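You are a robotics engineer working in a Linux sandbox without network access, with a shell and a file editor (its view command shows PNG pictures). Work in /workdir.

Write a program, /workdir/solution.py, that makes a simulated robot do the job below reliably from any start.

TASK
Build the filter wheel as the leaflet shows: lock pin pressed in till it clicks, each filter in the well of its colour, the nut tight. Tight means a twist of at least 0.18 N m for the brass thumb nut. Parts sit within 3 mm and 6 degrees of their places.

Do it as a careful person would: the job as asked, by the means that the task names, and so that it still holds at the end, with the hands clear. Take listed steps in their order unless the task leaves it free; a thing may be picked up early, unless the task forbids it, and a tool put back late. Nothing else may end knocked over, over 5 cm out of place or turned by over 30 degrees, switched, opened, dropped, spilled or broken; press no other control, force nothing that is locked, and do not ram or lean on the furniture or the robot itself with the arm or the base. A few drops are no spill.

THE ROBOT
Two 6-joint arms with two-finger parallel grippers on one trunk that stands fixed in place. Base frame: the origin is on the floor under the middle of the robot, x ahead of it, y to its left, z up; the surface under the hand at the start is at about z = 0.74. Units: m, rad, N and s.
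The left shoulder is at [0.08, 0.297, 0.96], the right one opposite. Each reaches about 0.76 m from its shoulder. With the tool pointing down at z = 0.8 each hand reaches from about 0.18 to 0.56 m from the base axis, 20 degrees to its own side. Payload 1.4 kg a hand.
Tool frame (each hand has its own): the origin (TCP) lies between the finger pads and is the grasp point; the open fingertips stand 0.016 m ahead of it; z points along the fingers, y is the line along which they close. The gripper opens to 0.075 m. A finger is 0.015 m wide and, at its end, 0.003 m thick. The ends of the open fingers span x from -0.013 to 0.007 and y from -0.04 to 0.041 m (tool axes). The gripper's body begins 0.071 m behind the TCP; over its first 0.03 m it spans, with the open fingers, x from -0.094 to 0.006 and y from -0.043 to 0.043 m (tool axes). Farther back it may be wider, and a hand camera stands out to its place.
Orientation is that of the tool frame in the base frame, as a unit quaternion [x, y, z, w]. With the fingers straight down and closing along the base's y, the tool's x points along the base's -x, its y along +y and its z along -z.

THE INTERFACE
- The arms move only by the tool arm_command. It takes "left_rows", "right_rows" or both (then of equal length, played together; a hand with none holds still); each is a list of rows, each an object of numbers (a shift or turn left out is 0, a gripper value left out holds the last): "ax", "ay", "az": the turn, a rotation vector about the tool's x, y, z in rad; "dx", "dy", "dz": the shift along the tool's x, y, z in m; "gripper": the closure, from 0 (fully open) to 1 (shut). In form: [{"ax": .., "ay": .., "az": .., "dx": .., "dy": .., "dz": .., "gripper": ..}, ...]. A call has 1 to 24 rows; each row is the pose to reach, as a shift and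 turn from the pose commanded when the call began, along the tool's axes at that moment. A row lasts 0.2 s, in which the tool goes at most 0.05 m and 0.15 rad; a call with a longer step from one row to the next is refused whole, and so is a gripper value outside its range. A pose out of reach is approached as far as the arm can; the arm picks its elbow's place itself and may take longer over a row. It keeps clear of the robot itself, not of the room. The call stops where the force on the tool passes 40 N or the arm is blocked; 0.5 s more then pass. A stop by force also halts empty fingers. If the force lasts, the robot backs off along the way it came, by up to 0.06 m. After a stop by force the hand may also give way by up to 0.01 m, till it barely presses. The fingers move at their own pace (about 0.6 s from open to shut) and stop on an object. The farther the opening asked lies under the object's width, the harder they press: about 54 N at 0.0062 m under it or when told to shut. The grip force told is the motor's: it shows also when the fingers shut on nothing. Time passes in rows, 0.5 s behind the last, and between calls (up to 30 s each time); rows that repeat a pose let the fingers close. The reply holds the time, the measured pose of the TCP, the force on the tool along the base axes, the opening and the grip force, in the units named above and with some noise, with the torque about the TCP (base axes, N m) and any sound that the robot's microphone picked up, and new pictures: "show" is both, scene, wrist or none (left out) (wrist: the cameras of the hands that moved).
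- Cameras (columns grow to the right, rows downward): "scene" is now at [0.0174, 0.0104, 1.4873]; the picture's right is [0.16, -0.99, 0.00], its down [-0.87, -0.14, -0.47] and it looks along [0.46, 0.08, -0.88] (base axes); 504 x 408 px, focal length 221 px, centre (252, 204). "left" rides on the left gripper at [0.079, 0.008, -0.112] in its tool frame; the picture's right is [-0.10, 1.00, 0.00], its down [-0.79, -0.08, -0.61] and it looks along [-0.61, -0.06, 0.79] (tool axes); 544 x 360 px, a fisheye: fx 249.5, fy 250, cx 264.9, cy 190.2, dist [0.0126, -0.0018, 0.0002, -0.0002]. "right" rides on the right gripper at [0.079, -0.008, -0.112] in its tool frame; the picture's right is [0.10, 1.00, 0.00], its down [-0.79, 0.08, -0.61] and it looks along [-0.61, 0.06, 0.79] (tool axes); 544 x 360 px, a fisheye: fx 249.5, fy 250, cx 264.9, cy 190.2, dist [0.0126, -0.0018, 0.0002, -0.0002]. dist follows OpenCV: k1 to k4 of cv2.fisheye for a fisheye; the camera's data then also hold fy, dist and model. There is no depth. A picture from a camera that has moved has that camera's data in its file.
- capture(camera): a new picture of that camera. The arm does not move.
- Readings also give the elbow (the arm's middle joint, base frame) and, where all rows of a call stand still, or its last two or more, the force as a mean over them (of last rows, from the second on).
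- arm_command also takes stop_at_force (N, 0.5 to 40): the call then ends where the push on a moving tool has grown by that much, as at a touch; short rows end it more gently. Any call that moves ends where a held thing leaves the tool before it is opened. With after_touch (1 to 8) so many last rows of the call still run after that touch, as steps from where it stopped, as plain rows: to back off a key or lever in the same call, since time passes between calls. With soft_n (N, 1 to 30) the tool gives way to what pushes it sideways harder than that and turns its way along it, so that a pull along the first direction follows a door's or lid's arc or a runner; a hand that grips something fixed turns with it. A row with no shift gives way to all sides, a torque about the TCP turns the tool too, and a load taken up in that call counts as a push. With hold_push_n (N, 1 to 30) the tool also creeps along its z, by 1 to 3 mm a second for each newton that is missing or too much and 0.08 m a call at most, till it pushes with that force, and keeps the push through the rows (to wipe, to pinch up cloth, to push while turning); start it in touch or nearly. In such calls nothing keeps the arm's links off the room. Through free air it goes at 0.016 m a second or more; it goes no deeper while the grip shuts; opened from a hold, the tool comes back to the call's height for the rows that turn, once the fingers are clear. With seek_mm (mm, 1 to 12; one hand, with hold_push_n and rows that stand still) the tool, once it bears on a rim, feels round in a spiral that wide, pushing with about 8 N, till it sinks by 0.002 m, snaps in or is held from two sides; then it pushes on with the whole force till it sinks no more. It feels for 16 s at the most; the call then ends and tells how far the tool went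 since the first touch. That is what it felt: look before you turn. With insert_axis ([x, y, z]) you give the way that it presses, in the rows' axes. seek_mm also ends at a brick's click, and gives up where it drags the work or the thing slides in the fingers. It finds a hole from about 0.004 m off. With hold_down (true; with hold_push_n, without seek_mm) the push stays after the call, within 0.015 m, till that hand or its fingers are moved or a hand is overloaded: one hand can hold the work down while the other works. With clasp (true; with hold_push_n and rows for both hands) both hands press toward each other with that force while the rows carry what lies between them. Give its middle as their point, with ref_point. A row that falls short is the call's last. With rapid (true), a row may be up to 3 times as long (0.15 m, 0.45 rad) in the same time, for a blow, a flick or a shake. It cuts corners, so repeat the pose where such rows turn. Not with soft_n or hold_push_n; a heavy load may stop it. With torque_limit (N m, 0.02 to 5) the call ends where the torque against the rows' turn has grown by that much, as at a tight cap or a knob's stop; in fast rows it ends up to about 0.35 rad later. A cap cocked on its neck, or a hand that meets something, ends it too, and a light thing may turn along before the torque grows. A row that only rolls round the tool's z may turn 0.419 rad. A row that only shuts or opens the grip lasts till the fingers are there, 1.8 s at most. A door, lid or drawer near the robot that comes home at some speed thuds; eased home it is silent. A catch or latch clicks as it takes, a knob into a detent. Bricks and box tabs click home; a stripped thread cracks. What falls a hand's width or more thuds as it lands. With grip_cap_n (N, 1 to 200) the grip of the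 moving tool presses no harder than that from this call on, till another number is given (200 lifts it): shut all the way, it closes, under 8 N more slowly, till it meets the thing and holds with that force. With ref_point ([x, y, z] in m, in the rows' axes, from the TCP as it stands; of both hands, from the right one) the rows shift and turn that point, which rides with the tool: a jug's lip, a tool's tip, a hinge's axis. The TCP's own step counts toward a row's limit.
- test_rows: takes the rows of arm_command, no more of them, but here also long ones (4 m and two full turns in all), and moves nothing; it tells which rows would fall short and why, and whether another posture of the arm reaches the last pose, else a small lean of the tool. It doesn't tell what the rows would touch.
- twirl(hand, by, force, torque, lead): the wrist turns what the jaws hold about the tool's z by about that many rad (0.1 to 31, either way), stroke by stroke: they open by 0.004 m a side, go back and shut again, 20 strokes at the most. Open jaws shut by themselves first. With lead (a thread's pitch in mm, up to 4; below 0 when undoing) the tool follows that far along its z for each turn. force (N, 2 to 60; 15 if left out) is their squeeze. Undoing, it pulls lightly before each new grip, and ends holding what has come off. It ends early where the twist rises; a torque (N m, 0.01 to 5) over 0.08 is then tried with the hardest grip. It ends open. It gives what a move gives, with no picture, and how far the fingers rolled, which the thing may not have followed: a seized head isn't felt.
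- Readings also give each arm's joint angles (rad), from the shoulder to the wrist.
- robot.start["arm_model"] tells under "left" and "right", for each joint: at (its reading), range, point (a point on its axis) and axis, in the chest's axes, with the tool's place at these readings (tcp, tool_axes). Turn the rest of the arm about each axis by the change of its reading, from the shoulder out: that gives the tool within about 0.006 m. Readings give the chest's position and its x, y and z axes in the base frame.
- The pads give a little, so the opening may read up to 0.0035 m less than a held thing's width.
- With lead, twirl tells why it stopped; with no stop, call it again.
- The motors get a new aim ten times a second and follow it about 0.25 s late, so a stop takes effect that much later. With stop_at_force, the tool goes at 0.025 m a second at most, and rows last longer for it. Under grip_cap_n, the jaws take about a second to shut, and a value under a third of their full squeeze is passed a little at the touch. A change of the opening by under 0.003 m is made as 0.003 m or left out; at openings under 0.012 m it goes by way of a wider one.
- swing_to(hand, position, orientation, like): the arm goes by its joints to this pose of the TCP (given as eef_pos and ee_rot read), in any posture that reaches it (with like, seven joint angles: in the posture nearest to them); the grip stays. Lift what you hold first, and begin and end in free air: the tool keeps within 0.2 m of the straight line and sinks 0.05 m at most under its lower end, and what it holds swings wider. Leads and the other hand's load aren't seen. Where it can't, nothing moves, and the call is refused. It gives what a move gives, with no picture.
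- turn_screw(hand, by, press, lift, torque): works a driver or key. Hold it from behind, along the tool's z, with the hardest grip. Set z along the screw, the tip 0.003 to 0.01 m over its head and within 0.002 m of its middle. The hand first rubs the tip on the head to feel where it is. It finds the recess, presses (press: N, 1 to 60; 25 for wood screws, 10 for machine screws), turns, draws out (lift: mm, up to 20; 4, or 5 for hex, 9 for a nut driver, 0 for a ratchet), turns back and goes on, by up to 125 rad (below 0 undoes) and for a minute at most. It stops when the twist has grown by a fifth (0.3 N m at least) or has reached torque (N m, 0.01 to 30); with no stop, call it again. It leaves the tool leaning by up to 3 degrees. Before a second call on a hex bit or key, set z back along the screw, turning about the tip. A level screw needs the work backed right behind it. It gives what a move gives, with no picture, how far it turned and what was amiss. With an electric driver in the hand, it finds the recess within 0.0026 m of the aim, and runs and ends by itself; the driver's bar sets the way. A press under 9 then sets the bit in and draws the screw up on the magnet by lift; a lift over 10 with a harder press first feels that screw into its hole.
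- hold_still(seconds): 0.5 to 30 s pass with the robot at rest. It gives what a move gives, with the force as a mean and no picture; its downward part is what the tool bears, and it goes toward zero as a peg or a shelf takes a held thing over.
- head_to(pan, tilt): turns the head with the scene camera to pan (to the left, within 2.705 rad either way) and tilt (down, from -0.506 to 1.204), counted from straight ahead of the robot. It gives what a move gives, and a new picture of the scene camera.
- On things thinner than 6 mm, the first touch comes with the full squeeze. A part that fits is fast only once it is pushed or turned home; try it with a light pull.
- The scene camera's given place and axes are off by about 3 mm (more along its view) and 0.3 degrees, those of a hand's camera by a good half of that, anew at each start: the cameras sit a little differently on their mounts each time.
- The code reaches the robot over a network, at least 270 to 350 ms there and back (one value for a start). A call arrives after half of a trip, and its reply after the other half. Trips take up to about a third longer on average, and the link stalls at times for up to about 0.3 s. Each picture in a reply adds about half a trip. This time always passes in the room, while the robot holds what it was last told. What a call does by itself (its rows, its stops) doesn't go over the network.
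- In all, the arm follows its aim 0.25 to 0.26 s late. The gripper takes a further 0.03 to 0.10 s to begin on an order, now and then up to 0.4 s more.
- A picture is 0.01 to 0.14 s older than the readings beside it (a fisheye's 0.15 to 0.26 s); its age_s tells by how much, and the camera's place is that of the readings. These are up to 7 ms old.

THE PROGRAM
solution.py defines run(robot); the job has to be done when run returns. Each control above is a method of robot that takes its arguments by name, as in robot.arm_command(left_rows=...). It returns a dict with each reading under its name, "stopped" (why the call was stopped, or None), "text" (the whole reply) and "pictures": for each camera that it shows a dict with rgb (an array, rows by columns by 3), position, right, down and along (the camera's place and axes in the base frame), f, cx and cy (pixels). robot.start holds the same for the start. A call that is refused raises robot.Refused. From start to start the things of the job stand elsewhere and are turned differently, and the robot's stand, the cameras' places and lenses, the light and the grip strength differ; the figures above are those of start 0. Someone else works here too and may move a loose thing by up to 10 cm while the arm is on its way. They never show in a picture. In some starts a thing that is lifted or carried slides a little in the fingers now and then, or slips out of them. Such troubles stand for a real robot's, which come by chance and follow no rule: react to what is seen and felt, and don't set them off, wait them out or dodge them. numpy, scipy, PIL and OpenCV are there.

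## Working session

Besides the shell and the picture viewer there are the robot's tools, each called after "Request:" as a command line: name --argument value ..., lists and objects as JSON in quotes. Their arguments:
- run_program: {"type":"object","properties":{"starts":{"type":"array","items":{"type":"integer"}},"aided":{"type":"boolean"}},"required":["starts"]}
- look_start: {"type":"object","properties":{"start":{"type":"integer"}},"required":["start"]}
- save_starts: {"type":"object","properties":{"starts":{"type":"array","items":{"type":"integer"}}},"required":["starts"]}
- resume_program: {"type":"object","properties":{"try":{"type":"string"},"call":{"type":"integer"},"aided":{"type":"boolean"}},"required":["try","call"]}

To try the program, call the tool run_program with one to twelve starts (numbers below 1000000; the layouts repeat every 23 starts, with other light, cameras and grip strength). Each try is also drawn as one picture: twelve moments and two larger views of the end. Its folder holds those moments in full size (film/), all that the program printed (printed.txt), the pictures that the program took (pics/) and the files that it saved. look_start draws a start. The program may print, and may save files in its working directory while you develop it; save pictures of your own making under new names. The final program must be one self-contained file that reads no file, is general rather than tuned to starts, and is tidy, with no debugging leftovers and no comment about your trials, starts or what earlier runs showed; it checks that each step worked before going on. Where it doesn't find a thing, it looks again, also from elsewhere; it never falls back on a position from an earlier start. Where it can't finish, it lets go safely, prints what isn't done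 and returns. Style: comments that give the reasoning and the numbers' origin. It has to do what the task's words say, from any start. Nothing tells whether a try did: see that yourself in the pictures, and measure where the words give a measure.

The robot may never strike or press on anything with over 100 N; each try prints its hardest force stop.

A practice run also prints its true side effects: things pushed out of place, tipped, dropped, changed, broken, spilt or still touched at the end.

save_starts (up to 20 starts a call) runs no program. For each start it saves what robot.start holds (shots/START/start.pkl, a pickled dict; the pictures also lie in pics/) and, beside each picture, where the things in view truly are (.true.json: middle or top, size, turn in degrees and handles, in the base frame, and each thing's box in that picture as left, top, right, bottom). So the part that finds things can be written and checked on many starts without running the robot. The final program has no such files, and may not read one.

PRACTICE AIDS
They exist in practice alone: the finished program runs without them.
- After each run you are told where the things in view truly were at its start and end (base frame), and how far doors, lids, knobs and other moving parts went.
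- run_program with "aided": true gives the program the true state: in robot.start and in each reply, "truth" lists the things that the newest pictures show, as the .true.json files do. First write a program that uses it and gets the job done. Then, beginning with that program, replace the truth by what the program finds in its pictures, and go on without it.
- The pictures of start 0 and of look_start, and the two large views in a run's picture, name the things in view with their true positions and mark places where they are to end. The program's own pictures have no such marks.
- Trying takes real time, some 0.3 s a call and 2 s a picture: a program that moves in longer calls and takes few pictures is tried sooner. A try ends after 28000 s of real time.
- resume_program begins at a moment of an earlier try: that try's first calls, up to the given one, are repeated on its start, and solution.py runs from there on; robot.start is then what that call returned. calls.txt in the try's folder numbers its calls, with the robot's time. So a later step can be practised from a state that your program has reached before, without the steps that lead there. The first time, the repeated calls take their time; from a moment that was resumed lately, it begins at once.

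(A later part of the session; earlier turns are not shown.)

```bash
cd /workdir && cat src/f_job.py | sed -n 1,520p
```

```text
# ---------------------------------------------------------------- the job

# Where each part's underside belongs, in the lamp's axes, and the heights above that (mm) at which
# it has to pass a rim: the stud's end at 104 mm, the spindle's shoulder and the turret's hub at 86,
# the window's rim, the tab, and the wells' rings.
SEATS = {'collar': (38 * MM * EZ, (66, 48)),
         'diffuser': (WINDOW, (3,)),
         'turret': (52 * MM * EZ, (52, 34)),
         'pin': (SOCKET + 3.5 * MM * EZ, (14.5,)),
         **{name: (well + 56.2 * MM * EZ, (4.8,)) for name, well in WELLS.items()},
         'keeper': (72 * MM * EZ, (14,)),
         'washer': (87 * MM * EZ, (17,)),
         'nut': (102.5 * MM * EZ, (1.5,))}      # where it meets the thread
THREAD = 5.5 * MM       # from there down to the washer
# The leaflet's order, in stages: each is looked over before the next one covers it.
STAGES = [('collar', 'diffuser'), ('turret', 'pin', *WELLS), ('keeper', 'washer', 'nut')]
# The lead-ins take a part from about 2 mm off. If it stays on a rim, it is tried that far ahead of
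# the hand or aside, and then farther along the camera's line of sight, where a picture tells least.
DODGES = np.array([(0, 0, 0), (0, 0, 0), (2, 0, 0), (-2, 0, 0), (0, 2, 0), (0, -2, 0), (4.5, 0, 0), (-4.5, 0, 0)]) * MM
# The pin meets the socket 10 mm above its seat. A light push sets it against the catch, at 5 mm.
SET_PUSH, SET_HEIGHT = 14, 8 * MM


class Job:
    def __init__(self, robot):
        self.robot, self.world = robot, World(robot.start)
        self.arms = [Arm(robot, self.world, side) for side in ('left', 'right')]
        self.arm, self.parts = self.arms[0], self.world.parts
        self.lamp, self.turret = self.parts['lamp'], self.parts['turret']
        self.done, self.clicked = set(), False

    def use(self, arm):
        """One arm works at a time; the other waits at its side."""
        for other in self.arms:
            if other is not arm and not other.held:
                self.arm = other
                other.park()
        self.arm = arm or next((other for other in self.arms if other.held), self.arm)
        return arm

    # ------------------------------------------------------------ finding things

    def overview(self):
        self.use(None)
        return self.world.head_view(self.robot.head_to(pan=0.15, tilt=1.0)['pictures']['scene'])

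    def peer(self, point, distance, aside=0.0):
        """Look at a point with the nearer hand's camera, or the loaded one's; None if out of reach."""
        arms = [arm for arm in self.arms if arm.held] or self.arms
        for arm in sorted(arms, key=lambda arm: np.linalg.norm(point - arm.chain.shoulder)):
            pose = arm.vantage(point, distance, aside)
            if pose:
                self.use(arm).travel(*pose, opening=None if arm.held else 0.075, look=True)
                return arm.view
        return None

    def lookouts(self, near):
        """(view, centre, reach) for a search: around a point, then with the head, then all over."""
        top, edge = self.world.table.pose()[0][2], self.parts['floor'].pose()[0][0]
        if near is not None:
            near = np.r_[near[:2], top]
            yield self.peer(near, 0.33), near, 0.13
        yield self.overview(), np.array([0.55, 0.1, top]), np.array([0.55 - edge, 0.6])
        for y, x in itertools.product((0.5, 0.28, 0.06, -0.16, -0.38), (edge + 0.1, edge + 0.32)):
            yield self.peer(np.array([x, y, top]), 0.33), np.array([x, y, top]), 0.13

    def locate(self, part):
        """Search for a part, and make sure of each find from close by."""
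        self.done.discard(part.name)
        near = part.pose()[0] if part.known else None
        if part.known and part.name in SEATS and np.linalg.norm(self.offset(part)[:2]) < 0.03:
            if self.over_seat(part):
                return
        part.known, tried = False, []
        for view, centre, reach in self.lookouts(near):
            finds = self.world.search(view, part, centre, reach) if view else []
            for find in finds[:4]:
                if find.score > 0.42 and all(np.linalg.norm((find.place - old)[:2]) > 0.025 for old in tried):
                    tried.append(find.place)
                    if self.inspect(part, find):
                        return
        raise Trouble(f'the {part.name} is nowhere to be seen')

    def over_seat(self, part):
        """A part lost over its seat may have dropped into it, or hang on the way there."""
        part.known = False
        view = self.peer(self.seat(part).middle, 0.2)
        if view is None:
            return False
        self.confirm(self.lamp)

        def shown(up):
            self.fix(part, up)
            return self.world.shows(view, part)

        heights = np.arange(-THREAD * (part.name == 'nut'), SEATS[part.name][1][0] * MM, 1.5 * MM)
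        shown(max(heights, key=shown))
        self.world.belief.loosen(part.slot, part.loose)
        self.world.observe(view)
        return self.evident(view, part)

    def inspect(self, part, find):
        """Have a close look at a find. Tells whether the part's place is known after that."""
        world, distance = self.world, 0.2 + part.span
        world.lay(part, *find[1:])
        point = part.point(part.middle)
        view = self.peer(point, distance)
        part.known = False
        finds = world.search(view, part, point, 0.04) if view else []
        if not finds or finds[0].score < 0.45:
            return False
        world.lay(part, *finds[0][1:])
        world.observe(view)
        if world.shows(view, part) < 0.55:
            part.known = False
            return False
        name = world.identify(view, part)
        if name != part.name:
            world.exchange(part, self.parts[name])
            return part.known
        if part.name == 'pin':
            world.face_pin(view)
        if finds[0].tilt or finds[0].place[2]:      # one view leaves its height or its axis in doubt
            for aside in (0.7, -0.7):
                self.peer(part.point(part.middle), distance, aside)
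        return True

    def refresh(self):
        """Other things may have been moved, too: find them anew, to keep clear of them."""
        view = self.overview()
        for name, agreement in self.world.observe(view).items():
            if agreement < 0.4 and self.parts[name].parent is self.world.table and name != 'lamp':
                self.parts[name].known = False
        self.world.survey(view)

    def confirm(self, part):
        """The last picture has to bear out a part's place. A small part scores 0.5 or more where
        it is; the lamp may be out of view, and still agrees by half when it is 2 cm off."""
        arm = self.arm
        if part is self.lamp and self.turret.parent is part and 'pin' not in self.done:
            self.follow_turret()
        if arm.seen.get('lamp', 1) < 0.58 if part is self.lamp else self.world.shows(arm.view, part) < 0.35:
            raise Lost(part)

    def tab_miss(self):
        """The turn that would bring the turret's tab over the socket."""
        return -heading(self.lamp.pose()[1].T @ self.turret.pose()[1][:, 0])

    def follow_turret(self):
        """Till it is pinned, the turret spins at a touch: take its turn from the last picture.

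        With the tab's hole within 3.5 degrees (5 mm) of the socket, a pin that is low enough and
        over the socket must be in that hole. Beyond that it may have slid off the tab's side."""
        turret, arm, before = self.turret, self.arm, self.turret.R

        def shown(turn):
            turret.R = rot(turn * EZ) @ before
            return self.world.shows(arm.view, turret) + 0.05 * (turn == 0)

        shown(max(np.arange(-40, 41, 2) * DEG, key=shown))
        self.world.belief.loosen(turret.slot, spreads(0, 0, 0, 2))
        arm.seen = self.world.observe(arm.view)
        if arm.held is self.parts['pin'] and abs(self.tab_miss()) > 3.5 * DEG:
            raise Trouble('the tab has been pushed off the socket')

    def mistaken(self, part, name):
        if name != part.name:
            self.world.exchange(part, self.parts[name])
            raise Trouble(f'that is the {name}, not the {part.name}')

    # ------------------------------------------------------------ carrying a part

    def seat(self, part, push=0):
        (place, gates), waistline = SEATS[part.name], waist(part.name)
        depth, lift = waistline[2] - GRIPS[part.name].clear, max(gates[0] + 15, 40) * MM
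        return Rest(self.lamp.point(place + waistline), 0.0, YAWS, depth, push, lift)

    def offset(self, part):
        """From its seat to the part, in the lamp's axes."""
        return (part.point(waist(part.name)) - self.seat(part).middle) @ self.lamp.pose()[1]

    def down(self, part):
        miss = self.offset(part)
        return np.linalg.norm(miss[:2]) < 2.6 * MM and miss[2] < (SET_HEIGHT if part.name == 'pin' else 2.2 * MM)

    def placed(self, part):
        return part.parent is self.lamp and self.down(part)

    def evident(self, view, part):
        # The diffuser only turns a yellow window white, and the nut hides most of the washer.
        return self.world.shows(view, part) > (0.1 if part.name in PALE else 0.3)

    def seated(self, part):
        return self.placed(part) and self.evident(self.arm.view, part)

    def fix(self, part, up=0.0):
        """A seated part is one with the lamp from now on; only the turret's turn matters."""
        spin = heading(self.lamp.pose()[1].T @ part.pose()[1][:, 0])
        part.loose, part.known = spreads(1, 1, 1, 2), True
        part.put(self.lamp, SEATS[part.name][0] + up * EZ, rot(spin * EZ), spreads(0.3, 0.3, 0.2, 1))

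    def clamp(self, part, stand):
        """Bring the open fingers to the pose that stand() gives, and shut them on the part."""
        arm = self.arm
        arm.send(arm.easing(*stand()), look=True)
        miss = stand()[0] - arm.hand.pose()[0]
        if np.linalg.norm(miss) > 2 * MM:
            arm.send(arm.easing(*stand()))
            if np.linalg.norm(stand()[0] - arm.hand.pose()[0]) > PLAY:
                arm.failed.append(stand())
                raise Lost(part, 'does not come between the fingers')
        arm.stay(opening=0)
        # The pads give by up to 3.5 mm.
        if not -4.5 * MM < arm.hand.opening - GRIPS[part.name].width < 1.5 * MM:
            if part.name == 'collar' and -3 * MM < arm.hand.opening - GRIPS['nut'].width < 0:
                self.mistaken(part, 'nut')
            raise Lost(part, 'is not in the grip')
        self.world.grasp(part, arm.hand)
        arm.held = part

    def grip(self, part, leg):
        """Come down on a part, looking on the way whether it is still there."""
        arm, name = self.use(leg.arm), part.name

        def stand(up=0.0):
            axis, yaw = part.pose()[1][:, 2], leg.start_yaw
            if len(leg.start.yaws) == 1:
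                yaw = heading(-axis * leg.start.tilt)
            p, R = tool_pose(leg.hold, part.point(waist(name)), axis_of(yaw, leg.start.tilt), yaw)
            return p + up * EZ, R

        arm.travel(*stand(0.06), opening=GRIPS[name].width + 2 * PLAY, look=True)
        self.confirm(part)
        self.mistaken(part, self.world.identify(arm.view, part))
        if np.linalg.norm(part.point(waist(name)) - leg.start.middle) > 15 * MM:
            raise Trouble(f'the {name} needs another grip')
        arm.send(arm.line(*stand(0.025)), look=True)
        self.confirm(part)
        self.clamp(part, stand)
        arm.stay(look=True)

    def hold(self):
        """The held part's middle and axis in the tool's axes."""
        p, R = self.arm.held.local()
        return p + R @ waist(self.arm.held.name), R[:, 2]

    def lower(self, rows, p, R, force=2.5):
        """After these rows go on down to a pose, and bear on what is there. The joints keep
        shaking on the way, or their friction would lead the hand off the straight line."""
        arm = self.arm
        end = arm.pushing(arm.joints(p, R), -force * EZ)
        count = 5 + int(np.linalg.norm(arm.chain.forward(end)[0] - arm.chain.forward(rows[-1])[0]) / 0.008)
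        descent = np.linspace(rows[-1], end, count + 1)[1:]
        descent[:-1] += 1.5 * np.outer((-1) ** np.arange(count - 1), Chain.STICK)
        arm.send(rows + list(descent), look=True)

    def push(self, force):
        """Push the held part down and slacken again, all in one call: a soft arm that is left far
        behind its aim counts as blocked. The jolt of the pin's click may stop the call."""
        arm = self.arm
        peak = arm.pushing(arm.hand.q, -force * EZ)
        try:
            arm.send([*np.linspace(arm.aim, peak, 10)[1:], peak, peak, *np.linspace(peak, arm.aim, 10)], look=True)
        except Trouble:
            if not (arm.held and 'snap' in arm.told):
                raise
        finally:
            self.clicked |= 'snap' in arm.told

    def release(self, play=PLAY):
        """Slacken first: a tense arm would jump when the jaws open."""
        arm = self.arm
        arm.send(arm.paced([arm.hand.q], 0.02))
        part = arm.let_go()
        arm.stay(opening=GRIPS[part.name].width + 2 * play)
        return part

    def set_down(self, rest, yaw):
        """Put the held part on the table."""
        arm, part = self.arm, self.arm.held

        def over(up):
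            return tool_pose(self.hold(), rest.middle + up * EZ, axis_of(yaw, rest.tilt), yaw)

        arm.travel(*over(0.025), look=True)
        self.lower(arm.easing(*over(3 * MM)), *over(0), force=1.5)
        self.release()
        place = part.point(waist(part.name)) * [1, 1, 0]
        self.world.lay(part, place, heading(part.pose()[1][:, 0]) if rest.tilt == 0 else yaw, rest.tilt)
        # A part on its side would roll far at a touch: it comes to rest between the fingers first.
        arm.stay(opening=GRIPS[part.name].width + 4 * PLAY if rest.tilt else None, look=True)
        arm.rise(0.05, look=True)

    def put_away(self):
        """Put the held part on a free spot, in whichever way the present grip allows."""
        arm, name = self.arm, self.arm.held.name
        planner, options = Planner([arm], arm.held), []
        for spot in itertools.islice(planner.spots(arm.hand.pose()[0]), 12):
            for tilt in (90, -90) if name == 'pin' else (0, 90, -90, 180):
                rest = Rest(spot + underside(name, abs(tilt) * DEG) * EZ, tilt * DEG, YAWS, 0)
                stance = planner.stance(arm, self.hold(), rest)
                options += [(stance[0] - abs(tilt) / 90, rest, stance[1])] if stance else []
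        if not options:
            raise Trouble(f'there is no place to put the {name} down')
        self.set_down(*max(options, key=lambda option: option[0])[1:])

    def centre(self, goal):
        """Over the lamp, correct the hand till it is within 1 mm of the pose that goal() gives."""
        for _ in range(3):
            self.arm.hover(*goal())
            self.confirm(self.lamp)
            miss = np.linalg.norm((goal()[0] - self.arm.hand.pose()[0])[:2])
            if miss < 1 * MM:
                return
        if miss > 4 * MM:
            self.arm.failed.append(goal())
            raise Trouble(f'the {self.arm.held.name} does not come over its seat')

    def insert(self, part, yaw):
        """Thread the held part past each rim on the way to its seat."""
        arm, gates = self.arm, np.array(SEATS[part.name][1]) * MM

        def over(up, aside=np.zeros(3)):
            return tool_pose(self.hold(), self.seat(part).middle + up * EZ + aside, EZ, yaw)

        def entry(up, dodge):
            """The pin makes for the hole in the tab, wherever a touch has turned that."""
            tab = (self.turret.point(SOCKET) - self.lamp.point(SOCKET)) * [1, 1, 0]
            return over(up, dodge + tab * (part.name == 'pin'))

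        arm.travel(*over(gates[0] + 0.022), look=True)
        self.confirm(self.lamp)
        for gate in gates:
            for dodge in DODGES @ rot(-yaw * EZ):
                if gate == gates[0]:
                    self.centre(lambda: entry(gate + 9 * MM, dodge))
                else:
                    arm.send(arm.easing(*entry(gate + 9 * MM, dodge)), look=True)
                self.lower(arm.easing(*entry(gate + 0.5 * MM, dodge)), *entry(max(gate - 6 * MM, 0), dodge))
                miss = self.offset(part)
                if miss[2] < max(gate - 2.4 * MM, 2.2 * MM) and np.linalg.norm(miss[:2]) < 7 * MM:
                    break
            else:
                arm.failed.append(over(0))
                raise Trouble(f'the {part.name} stays on a rim')
        if part.name == 'pin':
            # The turret turns along with the pin, so the socket can only be missed along that arc.
            for dodge in np.outer((0, 0, 1.5, -1.5, 3, -3, 0), self.lamp.pose()[1][:, 1] * MM):
                self.lower(arm.easing(*over(12 * MM, dodge)), *over(6 * MM, dodge))
                self.follow_turret()
                self.push(SET_PUSH)
                if self.offset(part)[2] < SET_HEIGHT:
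                    return
            raise Trouble('the pin misses the socket')
        if gates[-1] > 6 * MM:
            self.lower(arm.line(*over(2 * MM), stride=0.008), *over(0))
        if self.offset(part)[2] > 2.2 * MM:     # cocked on the spindle, perhaps
            self.push(6)
        if self.offset(part)[2] > 2.2 * MM:
            arm.failed.append(over(0))
            raise Trouble(f'the {part.name} does not go down')

    def leave(self, up=0.0):
        """Let go of a part on the lamp, and see that it stays there."""
        part = self.release()
        self.fix(part, up)
        self.arm.rise(0.045, look=True)
        if not self.seated(part):
            raise Lost(part, 'is not seen in its seat')
        self.fix(part, up)

    def slide(self, part, plan, force=6):
        """Draw a part over the table with the shut fingers' tip on its top."""
        arm, R, touch, shift = plan
        tip = R @ lowest(hull(0), R) - touch
        self.use(arm).travel(crown(part) - tip + 0.05 * EZ, R, opening=0.06, look=True)
        self.confirm(part)
        arm.send(arm.line(crown(part) - tip + 0.025 * EZ, R), look=True)
        self.confirm(part)
        arm.stay(opening=0)
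        before = crown(part)
        p = before - tip
        self.lower(arm.easing(p + 3 * MM * EZ, R), p, R, force)
        arm.send(arm.paced([arm.pushing(q, -force * EZ) for q in arm.straight((p, R), (p + shift, R))], 0.006))
        # The part has come all the way, or the fingertip has skidded off it.
        way = (arm.hand.pose()[0] - p) * [1, 1, 0]
        arm.rise(0.04)
        part.known = False
        arm.stay(opening=0.06, look=True)
        part.known, origin = True, part.p

        def shown(share):
            part.p = origin + share * way
            return self.world.shows(arm.view, part)

        shown(max(np.linspace(0, 1.1, 23), key=shown))
        self.world.belief.loosen(part.slot, part.loose)
        arm.seen = self.world.observe(arm.view)
        if np.linalg.norm(crown(part) - before) < np.linalg.norm(shift) / 3:
            arm.failed.append((before, R))
        self.confirm(part)

    def bring(self, part):
        """Take a part one leg of its way to its seat."""
        is_pin = part.name == 'pin'
        if is_pin and part.pose()[1][2, 2] < 0.5 and self.peer(part.point(part.middle), 0.2):
            self.confirm(part)
            self.world.face_pin(self.arm.view)
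        planner, seat = Planner(self.arms, part), self.seat(part, SET_PUSH * is_pin)
        leg = planner.route(seat) or planner.route(seat, brush=2.5 * MM)
        if leg is None:
            plan = planner.slide(seat)
            if plan is None:
                raise Lost(part, 'lies where no hand gets at it')
            self.slide(part, plan)
            return
        self.grip(part, leg)
        self.arm.rise(0.03, look=True)
        if leg.end is seat:
            self.insert(part, leg.end_yaw)
            self.leave(self.offset(part)[2] * is_pin)
        else:
            self.set_down(leg.end, leg.end_yaw)

    # ------------------------------------------------------------ working on a seated part

    def lock_pin(self):
        """Take the pin anew, from as straight above as can be: a leaning hand is too soft for the
        push. Push harder and harder, till it clicks."""
        pin = self.parts['pin']
        # Before the catch the pin stands 5 mm high, and the pictures tell that to 2 mm.
        if self.offset(pin)[2] < (3 * MM if self.clicked else 0):
            return
        rest = self.seat(pin, 35)
        rest = rest._replace(middle=pin.point(waist('pin')), depth=rest.depth - 2 * MM)     # it may slide in the jaws
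        leg = Planner(self.arms, pin).leg([rest], [rest], upright=3)
        if leg is None:
            raise Trouble('no hand can press the pin')
        self.grip(pin, leg)
        self.clicked = False
        for force in range(19, 50, 5):
            self.push(force)
            if self.clicked:
                self.push(SET_PUSH)     # the click comes a little short of the stop
                if self.offset(pin)[2] < 3 * MM:
                    print(f'The pin has clicked, under a push of {force} N.')
                    return self.leave()
                break
        self.leave(self.offset(pin)[2])
        raise Trouble('the pin is not locked')

    def turner(self, part):
        """Hover over a part on the spindle. Gives the range of yaw in which the hand can turn it,
        and the hand's pose as a function of the yaw and the part's height over its seat."""
        arm, hold, low, high = Planner(self.arms, part).sweep(self.seat(part)._replace(lift=0.04))
        self.use(arm)
        return low, high, lambda yaw, up: tool_pose(hold, self.seat(part).middle + up * EZ, EZ, yaw)

    def arc(self, stand, up, first, last, stride):
        yaws = np.linspace(first, last, 2 + int(abs(last - first) / 0.1))[1:]
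        return self.arm.paced([self.arm.joints(*stand(yaw, up)) for yaw in yaws], stride)

    def align_turret(self):
        """Turn the turret by its hub till the tab's hole is over the socket: 0.4 degrees is 0.6 mm."""
        turret, miss = self.turret, self.tab_miss
        for _ in range(8):
            if abs(miss()) < 0.4 * DEG:
                return
            low, high, stand = self.turner(turret)
            arm, turn = self.arm, np.clip(miss(), low - high + 0.1, high - low - 0.1)
            yaw, last = (low + high - turn) / 2, abs(turn - miss()) < 1e-6
            arm.travel(*stand(yaw, 0.03), opening=GRIPS['turret'].width + 2 * PLAY, look=True)
            self.confirm(self.lamp)
            self.clamp(turret, lambda: stand(yaw, 0))
            for _ in range(4):
                arm.send(self.arc(stand, 0, yaw, yaw + turn, 0.025), look=True)
                yaw, turn = yaw + turn, miss()
                if not last or abs(turn) < 0.2 * DEG or abs(turn) > 0.1:
                    break
            self.fix(self.release())
            arm.rise(0.04, look=True)
        raise Trouble('the tab does not come over the socket')

    def tighten_nut(self):
        """Run the nut down, stroke by stroke, and tighten it.

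        The wrist's friction reads as up to 0.1 N m, so a reading of 0.28 proves the 0.18 asked for.
        The aim is a reading of 0.36, well short of where the pads slip on the knurl. A finger
        that catches on something reads the same, so a second, fresh grip has to bear it out."""
        nut = self.parts['nut']
        low, high, stand = self.turner(nut)
        arm, turned, proofs = self.arm, 0.0, 0
        # The fingers open wide, to stay off the washer on their way back.
        arm.travel(*stand(high, 0.03), opening=GRIPS['nut'].width + 4 * PLAY, look=True)
        self.confirm(self.lamp)

        def twist():
            return arm.reply[arm.side + '_ft_torque'][2]

        # The thread has a pitch of 1 mm, so about 6 turns are expected.
        while turned < 10 * 2 * np.pi:
            up = self.offset(nut)[2]
            self.clamp(nut, lambda: stand(high, up))
            if not proofs:
                stride = 0.02 if up < 1.5 * MM - THREAD else 0.04
                arm.send(self.arc(stand, up, high, low + 0.3 * (high - low > 1), stride), torque_limit=0.2)
            middle = (low + high) / 2
            yaw, most = middle + wrap(heading(arm.hand.pose()[1][:, 1]) - np.pi / 2 - middle), twist()
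            for _ in range(14 if proofs or most > 0.13 or arm.reply['stopped'] else 0):
                if most > 0.36 or yaw < low:
                    break
                arm.send(self.arc(stand, up, yaw, yaw - 2.5 * DEG, 0.02))
                yaw, most = yaw - 2.5 * DEG, max(most, twist())
            turned, proofs = turned + max(high - yaw, 0.5), (proofs + 1) * (most > 0.28)
            self.release(2 * PLAY)
            self.fix(nut, max(up - (high - yaw) / (2 * np.pi) * MM, -THREAD))
            if proofs == 2:
                print(f'The nut is tight: the wrist reads {most:.2f} N m.')
```

```bash
cd /workdir && cat src/f_job.py | sed -n 520,700p; cat dev/stub.py; ls dev; cat L
```

```text
                print(f'The nut is tight: the wrist reads {most:.2f} N m.')
                arm.rise(0.045, look=True)
                return
            arm.send(self.arc(stand, up, yaw, high, 0.04))
        raise Trouble('the nut does not get tight')

    # ------------------------------------------------------------ the whole

    def advance(self, part):
        """Do the next thing that this part needs."""
        for needed in (self.lamp, part):
            if not needed.known:
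                self.locate(needed)
        if not self.placed(part):
            if part.name == 'pin':
                self.clicked = False
                self.align_turret()
            self.bring(part)
            return
        if part.name == 'pin':
            self.lock_pin()
        if part.name == 'nut':
            self.tighten_nut()
        self.done.add(part.name)

    def look_over(self, parts):
        for aside in (0, 0.7, -0.7):
            if parts and self.peer(self.lamp.point(60 * MM * EZ), 0.24, aside):
                self.confirm(self.lamp)
                parts = [part for part in parts if not self.seated(part)]
        if parts:
            raise Lost(parts[0], 'is not seen in its seat')

    def withdraw(self):
        """Slacken the arm, and take the hand up from whatever it touches. A part in its seat stays."""
        arm = self.arm
        if arm.parked:
            return
        if arm.held and self.lamp.known and self.down(arm.held):
            part = self.release()
            self.fix(part, self.offset(part)[2] * (part.name in ('pin', 'nut')))
        arm.send(arm.paced([arm.hand.q], 0.02))
        if not arm.held and arm.reply[arm.side + '_finger_force'] > 3:
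            arm.stay(opening=arm.hand.opening + 2 * PLAY)
        arm.rise(0.04, look=True)

    def recover(self, trouble):
        """After a mishap: get the hand free and empty, and find what has gone astray."""
        lost = trouble.part if isinstance(trouble, Lost) else None
        self.withdraw()
        if lost is self.lamp:
            self.locate(lost)
        if self.arm.held:
            self.put_away()
        if lost and lost is not self.lamp:
            self.locate(lost)
        self.refresh()

    def build(self):
        self.world.survey(self.overview())
        for stage in STAGES:
            self.complete([self.parts[name] for name in stage])
        self.use(None)

    def complete(self, parts):
        """Work on the first part that is not done, till all are; a part gets up to 20 steps."""
        trouble, steps = None, Counter()
        while True:
            part = next((part for part in parts if part.name not in self.done), None)
            steps[part] += 1
            if steps[part] > 20:
                raise Trouble(str(trouble or 'it takes too many steps'))
            try:
                if trouble:
                    self.recover(trouble)
                    trouble = None
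                elif part:
                    self.advance(part)
                else:
                    return self.look_over(parts)
            except (Trouble, self.robot.Refused) as error:
                trouble = error
                print('Setback:', error)

    def give_up(self):
        """Leave with the hands empty and clear, as far as that can be done."""
        def unload():
            if self.arm.held:
                self.put_away()

        for step in (self.withdraw, unload, lambda: self.use(None)):
            try:
                step()
            except (Trouble, self.robot.Refused) as error:
                print('Setback:', error)


def run(robot):
    job = Job(robot)
    try:
        job.build()
        print('The filter wheel is built.')
    except Exception as error:      # whatever has gone wrong, the hands must end empty and clear
        job.give_up()
        print(f'Stopped: {error}. Not done:', ', '.join(name for name in SEATS if name not in job.done))
import sys; sys.path.insert(0,'/workdir/dev')
from dj import *
def run(robot): go(robot)
__pycache__
core.py
dj.py
dv.py
edge.py
ex.py
lay.py
mk.py
mont.py
pp.py
rp.py
show.py
sn.py
snap.py
stub.py
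xlib.py
#!/bin/bash
# prints a run's log without plain calls; -a keeps them; -s short
f=$(ls -d /workdir/runs/$1* | head -1)/log.txt
if [ "$2" = -a ]; then cut -c1-220 $f
elif [ "$2" = -s ]; then grep -E '^(>>|END|Traceback|\w*Error| LOCATE| located| SLIDE)|seated \w+ False' $f | cut -c1-${3:-150}; grep -E '^  #[0-9]+ .*(STOP|heard|out of reach)' $f | sed -E 's/ F \[[^]]*\] open [0-9.]+ [0-9.]+//' | cut -c1-${3:-150}
else grep -v -E '^  #[0-9]+ ' $f | cut -c1-200; grep -E '^  #[0-9]+ .*(STOP|heard|out of reach)' $f | cut -c1-200; fi
```

```bash
cd /workdir && cat dev/harness.py 2>/dev/null | head -150; cat tmp/fake62.py; ls runs | tail -40
```

```text
"""Replays an unaided try from its pictures alone."""
import sys,glob,json,os; sys.path.insert(0,'/workdir/dev')
import core; from dv import *
class Stop(BaseException): pass
run,sn,last=sys.argv[1],sys.argv[2],int(sys.argv[3]); want=list(map(int,sys.argv[4:])); ims=[]
start=pickle.load(open('/workdir/shots/%s/start.pkl'%sn,'rb'))
files=[f for f in sorted(glob.glob('/workdir/runs/%s/pics/*.png'%run),key=lambda p:int(p.split('/')[-1].split('_')[0])) if '/000_' not in f]
def pic(f):
    p={k:(np.array(v) if k in('position','right','down','along') else v) for k,v in json.load(open(f[:-3]+'json')).items()}; p['rgb']=cv2.imread(f)[...,::-1].copy(); return p
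class Fake:
    Refused=KeyError
    def __init__(s): s.start=start; s.i=0; s.open=dict(left=.075,right=.075); s.n=0
    def next(s,cam):
        f=files[s.i]; s.i+=1; s.n=int(f.split('/')[-1].split('_')[0]); s.pic=pic(f)
        if cam not in f or s.n>last: print('end at',f); raise Stop
        return s.pic
    def head_to(s,**k): return dict(pictures=dict(scene=s.next('scene')))
    def arm_command(s,show=None,**k):
        side='left' if 'left_rows' in k else 'right'; rows=k[side+'_rows']; arm=job.arms[side=='right']; r=rows[-1]
        p,R=arm.chain.forward(arm.aim)[:2]; p,R=p+R@[r['dx'],r['dy'],r['dz']],R@rot([r['ax'],r['ay'],r['az']])
        if 'gripper' in rows[0]: s.open[side]=GRIPS[job.cur].width-.001 if rows[0]['gripper']==1 else .075*(1-rows[0]['gripper'])
        out=dict(stopped=None,text='')
        if show:
            c=s.next(side); out['pictures']={side:c}; R=camera_axes(c)@arm.hand.lens_axes.T; p1=c['position']-R@arm.hand.lens_at
            if np.linalg.norm(p1-p)>.03: print('  far',s.n,(p1-p)*1e3)
            p=p1
        elif all(np.allclose([x['dx'],x['dy'],x['dz']],0,atol=1e-6) for x in rows): p,R=arm.chain.forward(arm.hand.q)[:2]
        q=arm.chain.inverse(p,R,0)[0]
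        out.update({side+'_eef_pos':p,side+'_joint angles':np.insert(q,2,0),side+'_opening':s.open[side],side+'_finger_force':0}); return out
class J(Job):
    def advance(s,part): s.cur=part.name; print('step',part.name,F.n); return Job.advance(s,part)
    def clamp(s,part,stand): s.cur=part.name; return Job.clamp(s,part,stand)
    def lower(s,*a,**k):
        def say(t):
            if s.arm.held.name=='pin': b=s.arm.held; print(' ',t,F.n,'tip',((b.pose()[0]-s.lamp.point(SEATS['pin'][0]))@s.lamp.pose()[1]*1e3).round(1),'axis',(b.pose()[1][:,2]@s.lamp.pose()[1]/DEG).round(1)[:2],'tab %.1f'%(heading(s.lamp.pose()[1].T@s.parts['turret'].pose()[1][:,0])/DEG))
        say('above'); Job.lower(s,*a,**k); say('lower')
    def follow_turret(s):
        a=s.tab_miss(); t=time.time()
        try: Job.follow_turret(s)
        finally: print('  follow',F.n,'%.1f -> %.1f'%(-a/DEG,-s.tab_miss()/DEG),'shows %.2f lamp %.2f  %.1fs'%(s.world.shows(s.arm.view,s.turret),s.arm.seen.get('lamp',-1),time.time()-t))
take=Arm.take
def t(a,reply):
    take(a,reply)
    if reply.get('pictures') and F.n in want: ims.append(overlay(job.world,a.view,F.pic['rgb'],4,None)[120:760,760:1400].copy()); cv2.putText(ims[-1],str(F.n),(4,20),0,.6,(0,0,255),2)
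Arm.take=t
F=Fake(); job=J(F)
try: job.build()
except Stop: pass
if ims: montage(ims,3,'/workdir/tmp/a.png')
038_start21
038_start22
038_start3
038_start4
038_start5
038_start9
039_start23
039_start24
039_start25
039_start26
039_start29
039_start30
039_start31
039_start37
040_start46
040_start47
040_start48
040_start49
040_start50
040_start51
040_start52
040_start53
041_start47
041_start48
041_start52
042_start54
042_start55
042_start56
042_start57
042_start58
042_start59
042_start60
042_start61
043_start62
043_start63
043_start64
043_start65
043_start66
043_start67
043_start68
```

```bash
cd /workdir && cat dev/dj.py; cat runs/043_start62/printed.txt; ls runs/039_start37 runs/043_start62 | head -60
```

```text
"""Dev harness: runs the Job with logging against the truth."""
from dv import *
import core,traceback,os
class Rec(Log):
    def __getattr__(s,name):
        fn=Log.__getattr__(s,name)
        def call(**kw):
            r=fn(**kw)
            s.rec.append((s.n,name,kw,{k:({c:{a:b for a,b in p.items() if a!='rgb'} for c,p in v.items()} if k=='pictures' and v else v) for k,v in r.items()}))
            return r
        return call
R=None
def err(part):
    t=R.now.get(part.name)
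    return '-' if t is None else '%s'%((centre(part)-t['c'])*1e3).round(1)
def rel(job,part):
    T=R.T; n=part.name
    if n not in R.now or 'lamp' not in T: return '-'
    return '%s t%d'%((rot(-T['lamp']['yaw']*DEG*EZ)@(T[n]['c']-T['lamp']['c']*[1,1,0]-TABLE*EZ-MID[n]*MM*EZ)*1e3-SEATS[n][0]*1e3).round(1),T[n]['tilt'])
def tilt(part): return np.arccos(np.clip(part.pose()[1][2,2],-1,1))/DEG
def lean(arm): z=arm.hand.pose()[1]; return np.arcsin(z[:,2]@np.cross(z[:,1],EZ))/DEG
class DJob(Job):
    def tell(s,tag,part): R.say('  %s #%d bel %s t%.0f true %s agr %.2f lamp %.2f'%(tag,R.n,(s.offset(part)*1e3).round(1),tilt(part),rel(s,part),s.arm.seen.get(part.name,-1),s.arm.seen.get('lamp',-1)))
    def advance(s,part):
        if not (part.known and s.lamp.known and s.placed(part)) or part.name in('pin','nut'):
            s.save(); R.say('STEP',part.name,'#%d'%R.n,'err',((centre(part)-R.T[part.name]['c'])*1e3).round(0) if part.known and part.name in R.T else part.known)
        return Job.advance(s,part)
    def confirm(s,part):
        sh=s.world.shows(s.arm.view,part) if part is not s.lamp else 1
        if s.arm.seen.get(part.name,1)<.7 or sh<.55: R.say("  confirm #%d"%R.n,part.name,"%.2f shows %.2f"%(s.arm.seen.get(part.name,-1),sh),err(part))
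        Job.confirm(s,part)
    def grip(s,part,leg):
        R.say(' grip',leg.arm.side,'merit %.1f'%leg.merit,'tilt %.0f>%.0f'%(leg.start.tilt/DEG,leg.end.tilt/DEG),'to',leg.end.middle); Job.grip(s,part,leg)
        R.say('  held #%d lean %.0f open %.1f agr %.2f err %s tilt %.0f true %s'%(R.n,lean(s.arm),s.arm.hand.opening*1e3,s.arm.seen.get(part.name,-1),err(part),tilt(part),R.T.get(part.name,{}).get('tilt')))
    def lower(s,*a,**k):
        if s.arm.held: s.tell('above',s.arm.held)
        Job.lower(s,*a,**k)
        if s.arm.held: s.tell('lower',s.arm.held)
    def seated(s,part): ok=Job.seated(s,part); s.tell('seated %s %s %.2f'%(part.name,ok,s.world.shows(s.arm.view,part)),part); return ok
    def locate(s,part): R.say(' LOCATE',part.name,R.T.get(part.name)); Job.locate(s,part); R.say(' located',err(part),'tilt %.0f'%tilt(part),R.T.get(part.name))
    def inspect(s,part,find): R.say('  inspect #%d %.2f'%(R.n,find.score),find.place*1e3,'tilt %.0f'%(find.tilt/DEG)); return Job.inspect(s,part,find)
    def slide(s,part,way): R.say(' SLIDE',way[0].side,way[2]*1e3,way[3],R.T.get(part.name)); Job.slide(s,part,way); R.say('  slid',err(part),R.T.get(part.name))
    def recover(s,t): R.say('RECOVER #%d'%R.n,t); s.save(t); Job.recover(s,t)
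    def align_turret(s):
        n=R.n; Job.align_turret(s); R.say(' aligned #%d-%d true'%(n,R.n),R.T['turret']['yaw']-R.T['lamp']['yaw'] if 'turret' in R.T else '')
    def release(s,*p):
        a=s.arm
        if a.held.name=='nut': R.say('  nut #%d twist %.2f z %.1f true %s'%(R.n,a.reply[a.side+'_ft_torque'][2],a.held.pose()[0][2]*1e3-740,R.T.get('nut',{}).get('z')))
        return Job.release(s,*p)
    def push(s,f): part=s.arm.held; Job.push(s,f); s.tell('push %d %s'%(f,s.clicked),part)
    def save(s,t=None):
        s.pending=None if t is None else (str(t),t.part.name if isinstance(t,Lost) else None)
        s.hook(None); pickle.dump((s,R.T),open('ck%d.pkl'%R.n,'wb')); s.hook(R)
    def hook(s,r):
        s.robot=r
        for a in s.arms: a.robot=r
    def resume(s):
        if s.pending: s.recover(Lost(s.parts[s.pending[1]]) if s.pending[1] else Trouble(s.pending[0]))
        for stage in STAGES:
            if not s.done>=set(stage): s.complete([s.parts[n] for n in stage])
        s.use(None)
def go(robot,ck=None,body=None):
    global R
    import shutil; shutil.copy(core.__file__,"core_used.py"); R=Rec(robot); t0=time.time(); core.print=lambda *a: R.say('>>',*a); res='ok'
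    if ck:
        job,T=pickle.load(open(ck,'rb')); R.T={**T,**R.T}; R.now={}; R.n=int(ck.split('ck')[-1][:-4]); job.hook(R)
    else: R.now={}; job=DJob(R)
    try:
        if body: body(job,R)
        elif ck: job.resume()
        else: job.build()
    except Trouble as e: res='TROUBLE %s'%e; job.give_up()
    except Exception: res='EXC'; R.say(traceback.format_exc())
    R.head_to(pan=.15,tilt=1.0)
    pickle.dump((robot.start,R.rec),open('rec.pkl','wb'))
    R.say('END',res,'done',len(job.done),'calls',R.n,'real %.0f'%(time.time()-t0),'|',*['%s %s'%(n[:3],rel(job,job.parts[n])) for n in SEATS if n in R.now])
    print(res,len(job.done))
The pin has clicked, under a push of 24 N.
Setback: the lamp is not where it was
Setback: the lamp is not where it was
Setback: the lamp is not where it was
Setback: the lamp is not where it was
Setback: the lamp is not where it was
Setback: the lamp is nowhere to be seen
Setback: the lamp is not where it was
Setback: the lamp is not where it was
Setback: the lamp is not where it was
Setback: the lamp is nowhere to be seen
Setback: the lamp is not where it was
Stopped: it takes too many steps. Not done: purple, blue, green, yellow, orange, red, keeper, washer, nut
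runs/039_start37:
calls.txt
ck118.pkl
ck154.pkl
ck178.pkl
ck192.pkl
ck211.pkl
ck221.pkl
ck232.pkl
ck245.pkl
ck258.pkl
ck279.pkl
ck287.pkl
ck3.pkl
ck303.pkl
ck321.pkl
ck339.pkl
ck360.pkl
ck377.pkl
ck395.pkl
ck411.pkl
ck44.pkl
ck57.pkl
ck74.pkl
ck97.pkl
core_used.py
film
film.png
log.txt
pics
printed.txt
rec.pkl
solution.py

runs/043_start62:
calls.txt
film
film.png
pics
printed.txt
solution.py
```

```bash
cd /workdir && cat src/d_arm.py
```

```text
# ---------------------------------------------------------------- moving an arm

def hull(opening):
    """Spheres (x, y, z, radius) that trace the outside of a hand, in the tool's axes."""
    half, spheres = opening / 2 / MM, []
    for z in (16.8, 13.8, 8, 1, -6, -14, -23, -33, -45, -57):
        thick = max(5.7 - 0.176 * z, 3.1 - 0.412 * z)
        back = 6 if z > 14 else 0.895 * z - 19.3
        for x in np.linspace(back, 6.6, 2 + int((6.6 - back) / 9)):
            spheres += [(x, s * y, z, 0) for s in (-1, 1) for y in (half, half + thick)]
    # The rack that drives the fingers; the body; the camera on its bracket; the wrist.
    spheres += itertools.product((-94, -75), np.linspace(-43, 43, 7), (-54, -68), [0])
    spheres += itertools.product(np.linspace(-82, -6, 5), np.linspace(-33, 33, 4), (-83, -103), [14])
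    spheres += [(x, y, z, r) for x, z, r in ((82, -114, 24), (50, -125, 22), (20, -125, 22)) for y in (-8, 8)]
    spheres += [(-44, 0, z, 55) for z in (-150, -190, -230)]
    return np.array(spheres) * MM


class Arm:
    """Drives one hand. The poses that it is given are true ones, as the belief has them."""

    def __init__(self, robot, world, side):
        self.robot, self.world, self.side = robot, world, side
        self.hand = world.hands[side]
        self.chain = self.hand.chain
        self.aim = self.hand.q.copy()       # the commanded pose, as joint angles
        self.droop = np.zeros(3)            # how far the tool stays behind it with the present load
        self.held, self.parked, self.adrift, self.failed = None, False, False, []
        self.reply, self.told, self.view, self.seen = None, '', None, {}

    def take(self, reply):
        self.reply, self.told = reply, self.told + reply['text']
        self.hand.read(reply, None if reply['stopped'] else self.aim)
        self.adrift |= bool(reply['stopped']) or 'out of reach' in reply['text']
        if reply['stopped']:
            self.aim = self.hand.q.copy()
        if self.held:
            if self.hand.opening < GRIPS[self.held.name].width - 6 * MM:
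                raise Lost(self.let_go(), 'has slipped from the fingers')
            self.world.belief.loosen(self.held.slot, 0.1 * self.held.loose)
        picture = (reply.get('pictures') or {}).get(self.side)
        if picture:
            self.view = View(picture, self.hand.camera)
            self.seen = self.world.observe(self.view)

    def let_go(self):
        """The part in the hand stays behind, about where it is now."""
        part, self.held, self.droop = self.held, None, np.zeros(3)
        part.loose = spreads(4, 4, 8, 4)
        part.attach(self.world.table, 0.4 * part.loose)
        return part

    def send(self, path, opening=None, look=False, **options):
        """Play a list of joint vectors, one a row. Tells whether they were played to the end."""
        # A fisheye picture is up to 0.26 s old and the arm 0.26 s late: two rows let it settle.
        path, self.parked, self.told = list(path) + [path[-1]] * 2 * look, False, ''
        for first in range(0, len(path), 24):
            p, R = self.chain.forward(self.aim)[:2]
            rows = []
            for q in path[first:first + 24]:
                place, axes = self.chain.forward(q)[:2]
                step = np.r_[(place - p) @ R, rotvec(R.T @ axes)]
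                rows.append(dict(zip(('dx', 'dy', 'dz', 'ax', 'ay', 'az'), step.tolist())))
            if opening is not None:
                rows[0]['gripper'] = float(np.clip(1 - opening / 0.075, 0, 1))
            show = {'show': 'wrist'} if look and first + 24 >= len(path) else {}
            reply = self.robot.arm_command(**{self.side + '_rows': rows}, **show, **options)
            self.aim = q
            self.take(reply)
            if reply['stopped']:
                if 'torque_limit' in options:
                    return False
                raise Trouble(reply['stopped'])
        return True

    def stay(self, opening=None, look=False):
        """Stand still; four rows give the fingers the time to move."""
        self.send([self.aim] * (1 if opening is None else 4), opening, look)

    def anchor(self):
        """In free air: after a stop the commanded pose is only roughly known, so name it outright."""
        aim = np.clip(self.hand.q, self.chain.low + 0.01, self.chain.high - 0.01)
        p, R = self.chain.forward(aim)[:2]
        reply = self.robot.swing_to(hand=self.side, position=p.tolist(), like=np.insert(aim, 2, 0).tolist(),
                                    orientation=Rotation.from_matrix(R).as_quat().tolist())
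        self.aim, self.adrift = aim, False
        self.take(reply)

    def shunned(self, p, R):
        """How often the hand has failed within about 3 cm and 20 degrees of this pose."""
        return sum(np.exp(-np.sum((p - place)[:2] ** 2) / 0.03 ** 2 - np.sum((R - axes) ** 2) / 0.5 ** 2)
                   for place, axes in self.failed)

    def lag(self):
        return np.linalg.norm(self.chain.forward(self.aim)[0] - self.chain.forward(self.hand.q)[0])

    def pushing(self, q, force):
        """The aim that makes the soft joints push with this force on something that holds them at q."""
        return q + force @ self.chain.forward(q)[2][:3] / Chain.STIFF

    def joints(self, p, R):
        """The aim for a pose, with the weight of a held part made up for."""
        q = self.hand.joints_for(p + self.droop, R)[0]
        q = self.pushing(q, GRIPS[self.held.name].weight * EZ) if self.held else q
        return np.clip(q, self.chain.low + 0.01, self.chain.high - 0.01)

    def paced(self, corners, stride):
        """Rows from the aim through these joint vectors, none longer than stride. They start and
        end slowly: after an abrupt stop the soft arm overshoots by a quarter of its last step."""
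        corners = np.array([self.aim, *corners])
        poses = [self.chain.forward(q)[:2] for q in corners]
        # A row may turn three times as many rad as it may go metres.
        costs = [max(np.linalg.norm(b[0] - a[0]), np.linalg.norm(rotvec(a[1].T @ b[1])) / 3) + 1e-9
                 for a, b in zip(poses, poses[1:])]
        way, count = np.r_[0, np.cumsum(costs)], 4 + int(sum(costs) / stride) + int(min(sum(costs) / 0.03, 4))
        steps = np.minimum.reduce([np.arange(count) + 0.5, np.arange(count)[::-1] + 0.5, np.full(count, 4)])
        marks = way[-1] * np.cumsum(steps) / steps.sum()
        return list(np.array([np.interp(marks, way, column) for column in corners.T]).T)

    def straight(self, start, end):
        (p, R), turn = start, rotvec(end[1] @ start[1].T)
        count = 1 + int(max(np.linalg.norm(end[0] - p) / 0.02, np.linalg.norm(turn) / 0.08))
        return [self.joints(p + (end[0] - p) * k, rot(turn * k) @ R) for k in np.linspace(0, 1, count + 1)[1:]]

    def line(self, p, R, stride=0.025):
        return self.paced(self.straight(self.hand.pose(), (p, R)), stride)

    def easing(self, p, R):
        """Rows that end right at a pose: a shake that dies away leaves no joint stuck short of it."""
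        rows = self.line(p, R)
        rows += [rows[-1]] * 9
        return rows[:-13] + [q + 3 * Chain.STICK * (-1) ** k * (1 - k / 12) for k, q in enumerate(rows[-13:])]

    def hover(self, p, R):
        """Ease to a pose in free air and look. Most of what the tool lacks is added to further aims."""
        wanted = self.chain.forward(self.hand.joints_for(p, R)[0])[0]
        self.send(self.easing(p, R), look=True)
        self.droop += 0.8 * (wanted - self.chain.forward(self.hand.q)[0])
        self.droop = np.clip(self.droop, -8 * MM, 8 * MM)

    def rise(self, height, **options):
        p, R = self.hand.pose()
        self.send(self.line(p + height * EZ, R), **options)

    def bulk(self, opening):
        """Spheres around the hand and what it holds."""
        spheres = hull(opening)
        if self.held:
            p, R = self.held.local()
            rims = np.array([solid.at + polar(solid.radius, angle, z) for solid in self.held.solids
                             for z in (solid.low, solid.high) for angle in np.arange(0, 360, 30) * DEG])
            spheres = np.vstack([spheres, np.c_[p + rims @ R.T, np.zeros(len(rims))]])
        return spheres

    def travel(self, p, R, opening=None, look=False):
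        """Rise, go round the shoulder, and come down. A part is carried no higher than it takes to
        clear things, so that it would not fall far; an empty hand keeps more distance."""
        world, start = self.world, self.hand.pose()
        spheres = self.bulk(max(self.hand.opening, opening or 0))
        margin = (22 if self.held else 45) * MM
        floor = TABLE + (0.2 if not world.parts['lamp'].known else 0.03 if self.held else 0.08)
        first, last = self.joints(*start), self.joints(p, R)
        shares = np.linspace(0, 1, 2 + int(np.abs(last - first).max() / 0.04))
        places, turns = zip(*[self.hand.pose_at(first + k * (last - first)) for k in shares])
        places, apart = np.array(places), [self.held] if self.held else []
        for place, axes in zip(places, turns):
            place[2] = max(min(start[0][2], p[2]), floor - np.min(spheres[:, :3] @ axes[2] - spheres[:, 3]))
            while place[2] < TABLE + 0.3 and world.clearance(place, axes, spheres, *apart) < margin:
                place[2] += 5 * MM
        # Climb ahead of time, by 15 mm a step, and from and to the two ends.
        heights = np.r_[max(places[0, 2], start[0][2]), places[1:-1, 2], max(places[-1, 2], p[2])]
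        steps = np.abs(np.arange(len(shares))[:, None] - np.arange(len(shares)))
        places[:, 2] = np.max(heights - 15 * MM * np.maximum(steps - 1, 0), axis=1)
        if places[0, 2] > start[0][2] + 4 * MM:
            self.rise(places[0, 2] - start[0][2])
        if self.adrift:
            self.anchor()
        descend = places[-1, 2] > p[2] + 2 * MM
        self.send(self.paced([self.joints(*pose) for pose in zip(places[1:], turns[1:])], 0.035),
                  opening, look and not descend)
        if descend:
            self.send(self.line(p, R), look=look)
        if self.lag() > 35 * MM:        # friction accounts for up to 20 mm at full stretch
            self.adrift = True
            self.failed.append((p, R))
            raise Trouble('the hand falls short of its goal')

    def park(self):
        """Swing out to the arm's own side, out of the head camera's view of the table."""
        if not self.parked:
            away = 50 * DEG * np.sign(self.chain.shoulder[1])
            self.travel(self.chain.shoulder * [1, 1, 0] + polar(0.27, away, 1.0), attitude(away, 0))
            self.parked = True

    def vantage(self, point, distance, aside):
        """A pose from which the camera has a point in the middle of its picture, or None."""
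        yaw = heading(point - self.chain.shoulder) + aside
        for lean, back in itertools.product(np.arange(-10, 41, 10) * DEG, (1, 1.25, 1.5)):
            R = attitude(yaw, lean)
            p = point - R @ (self.hand.lens_at + back * distance * self.hand.lens_axes[:, 2])
            if self.hand.joints_for(p, R)[1] > 0.1 and self.world.clearance(p, R, hull(0.075)) > 0.03:
                return p, R
        return None
```

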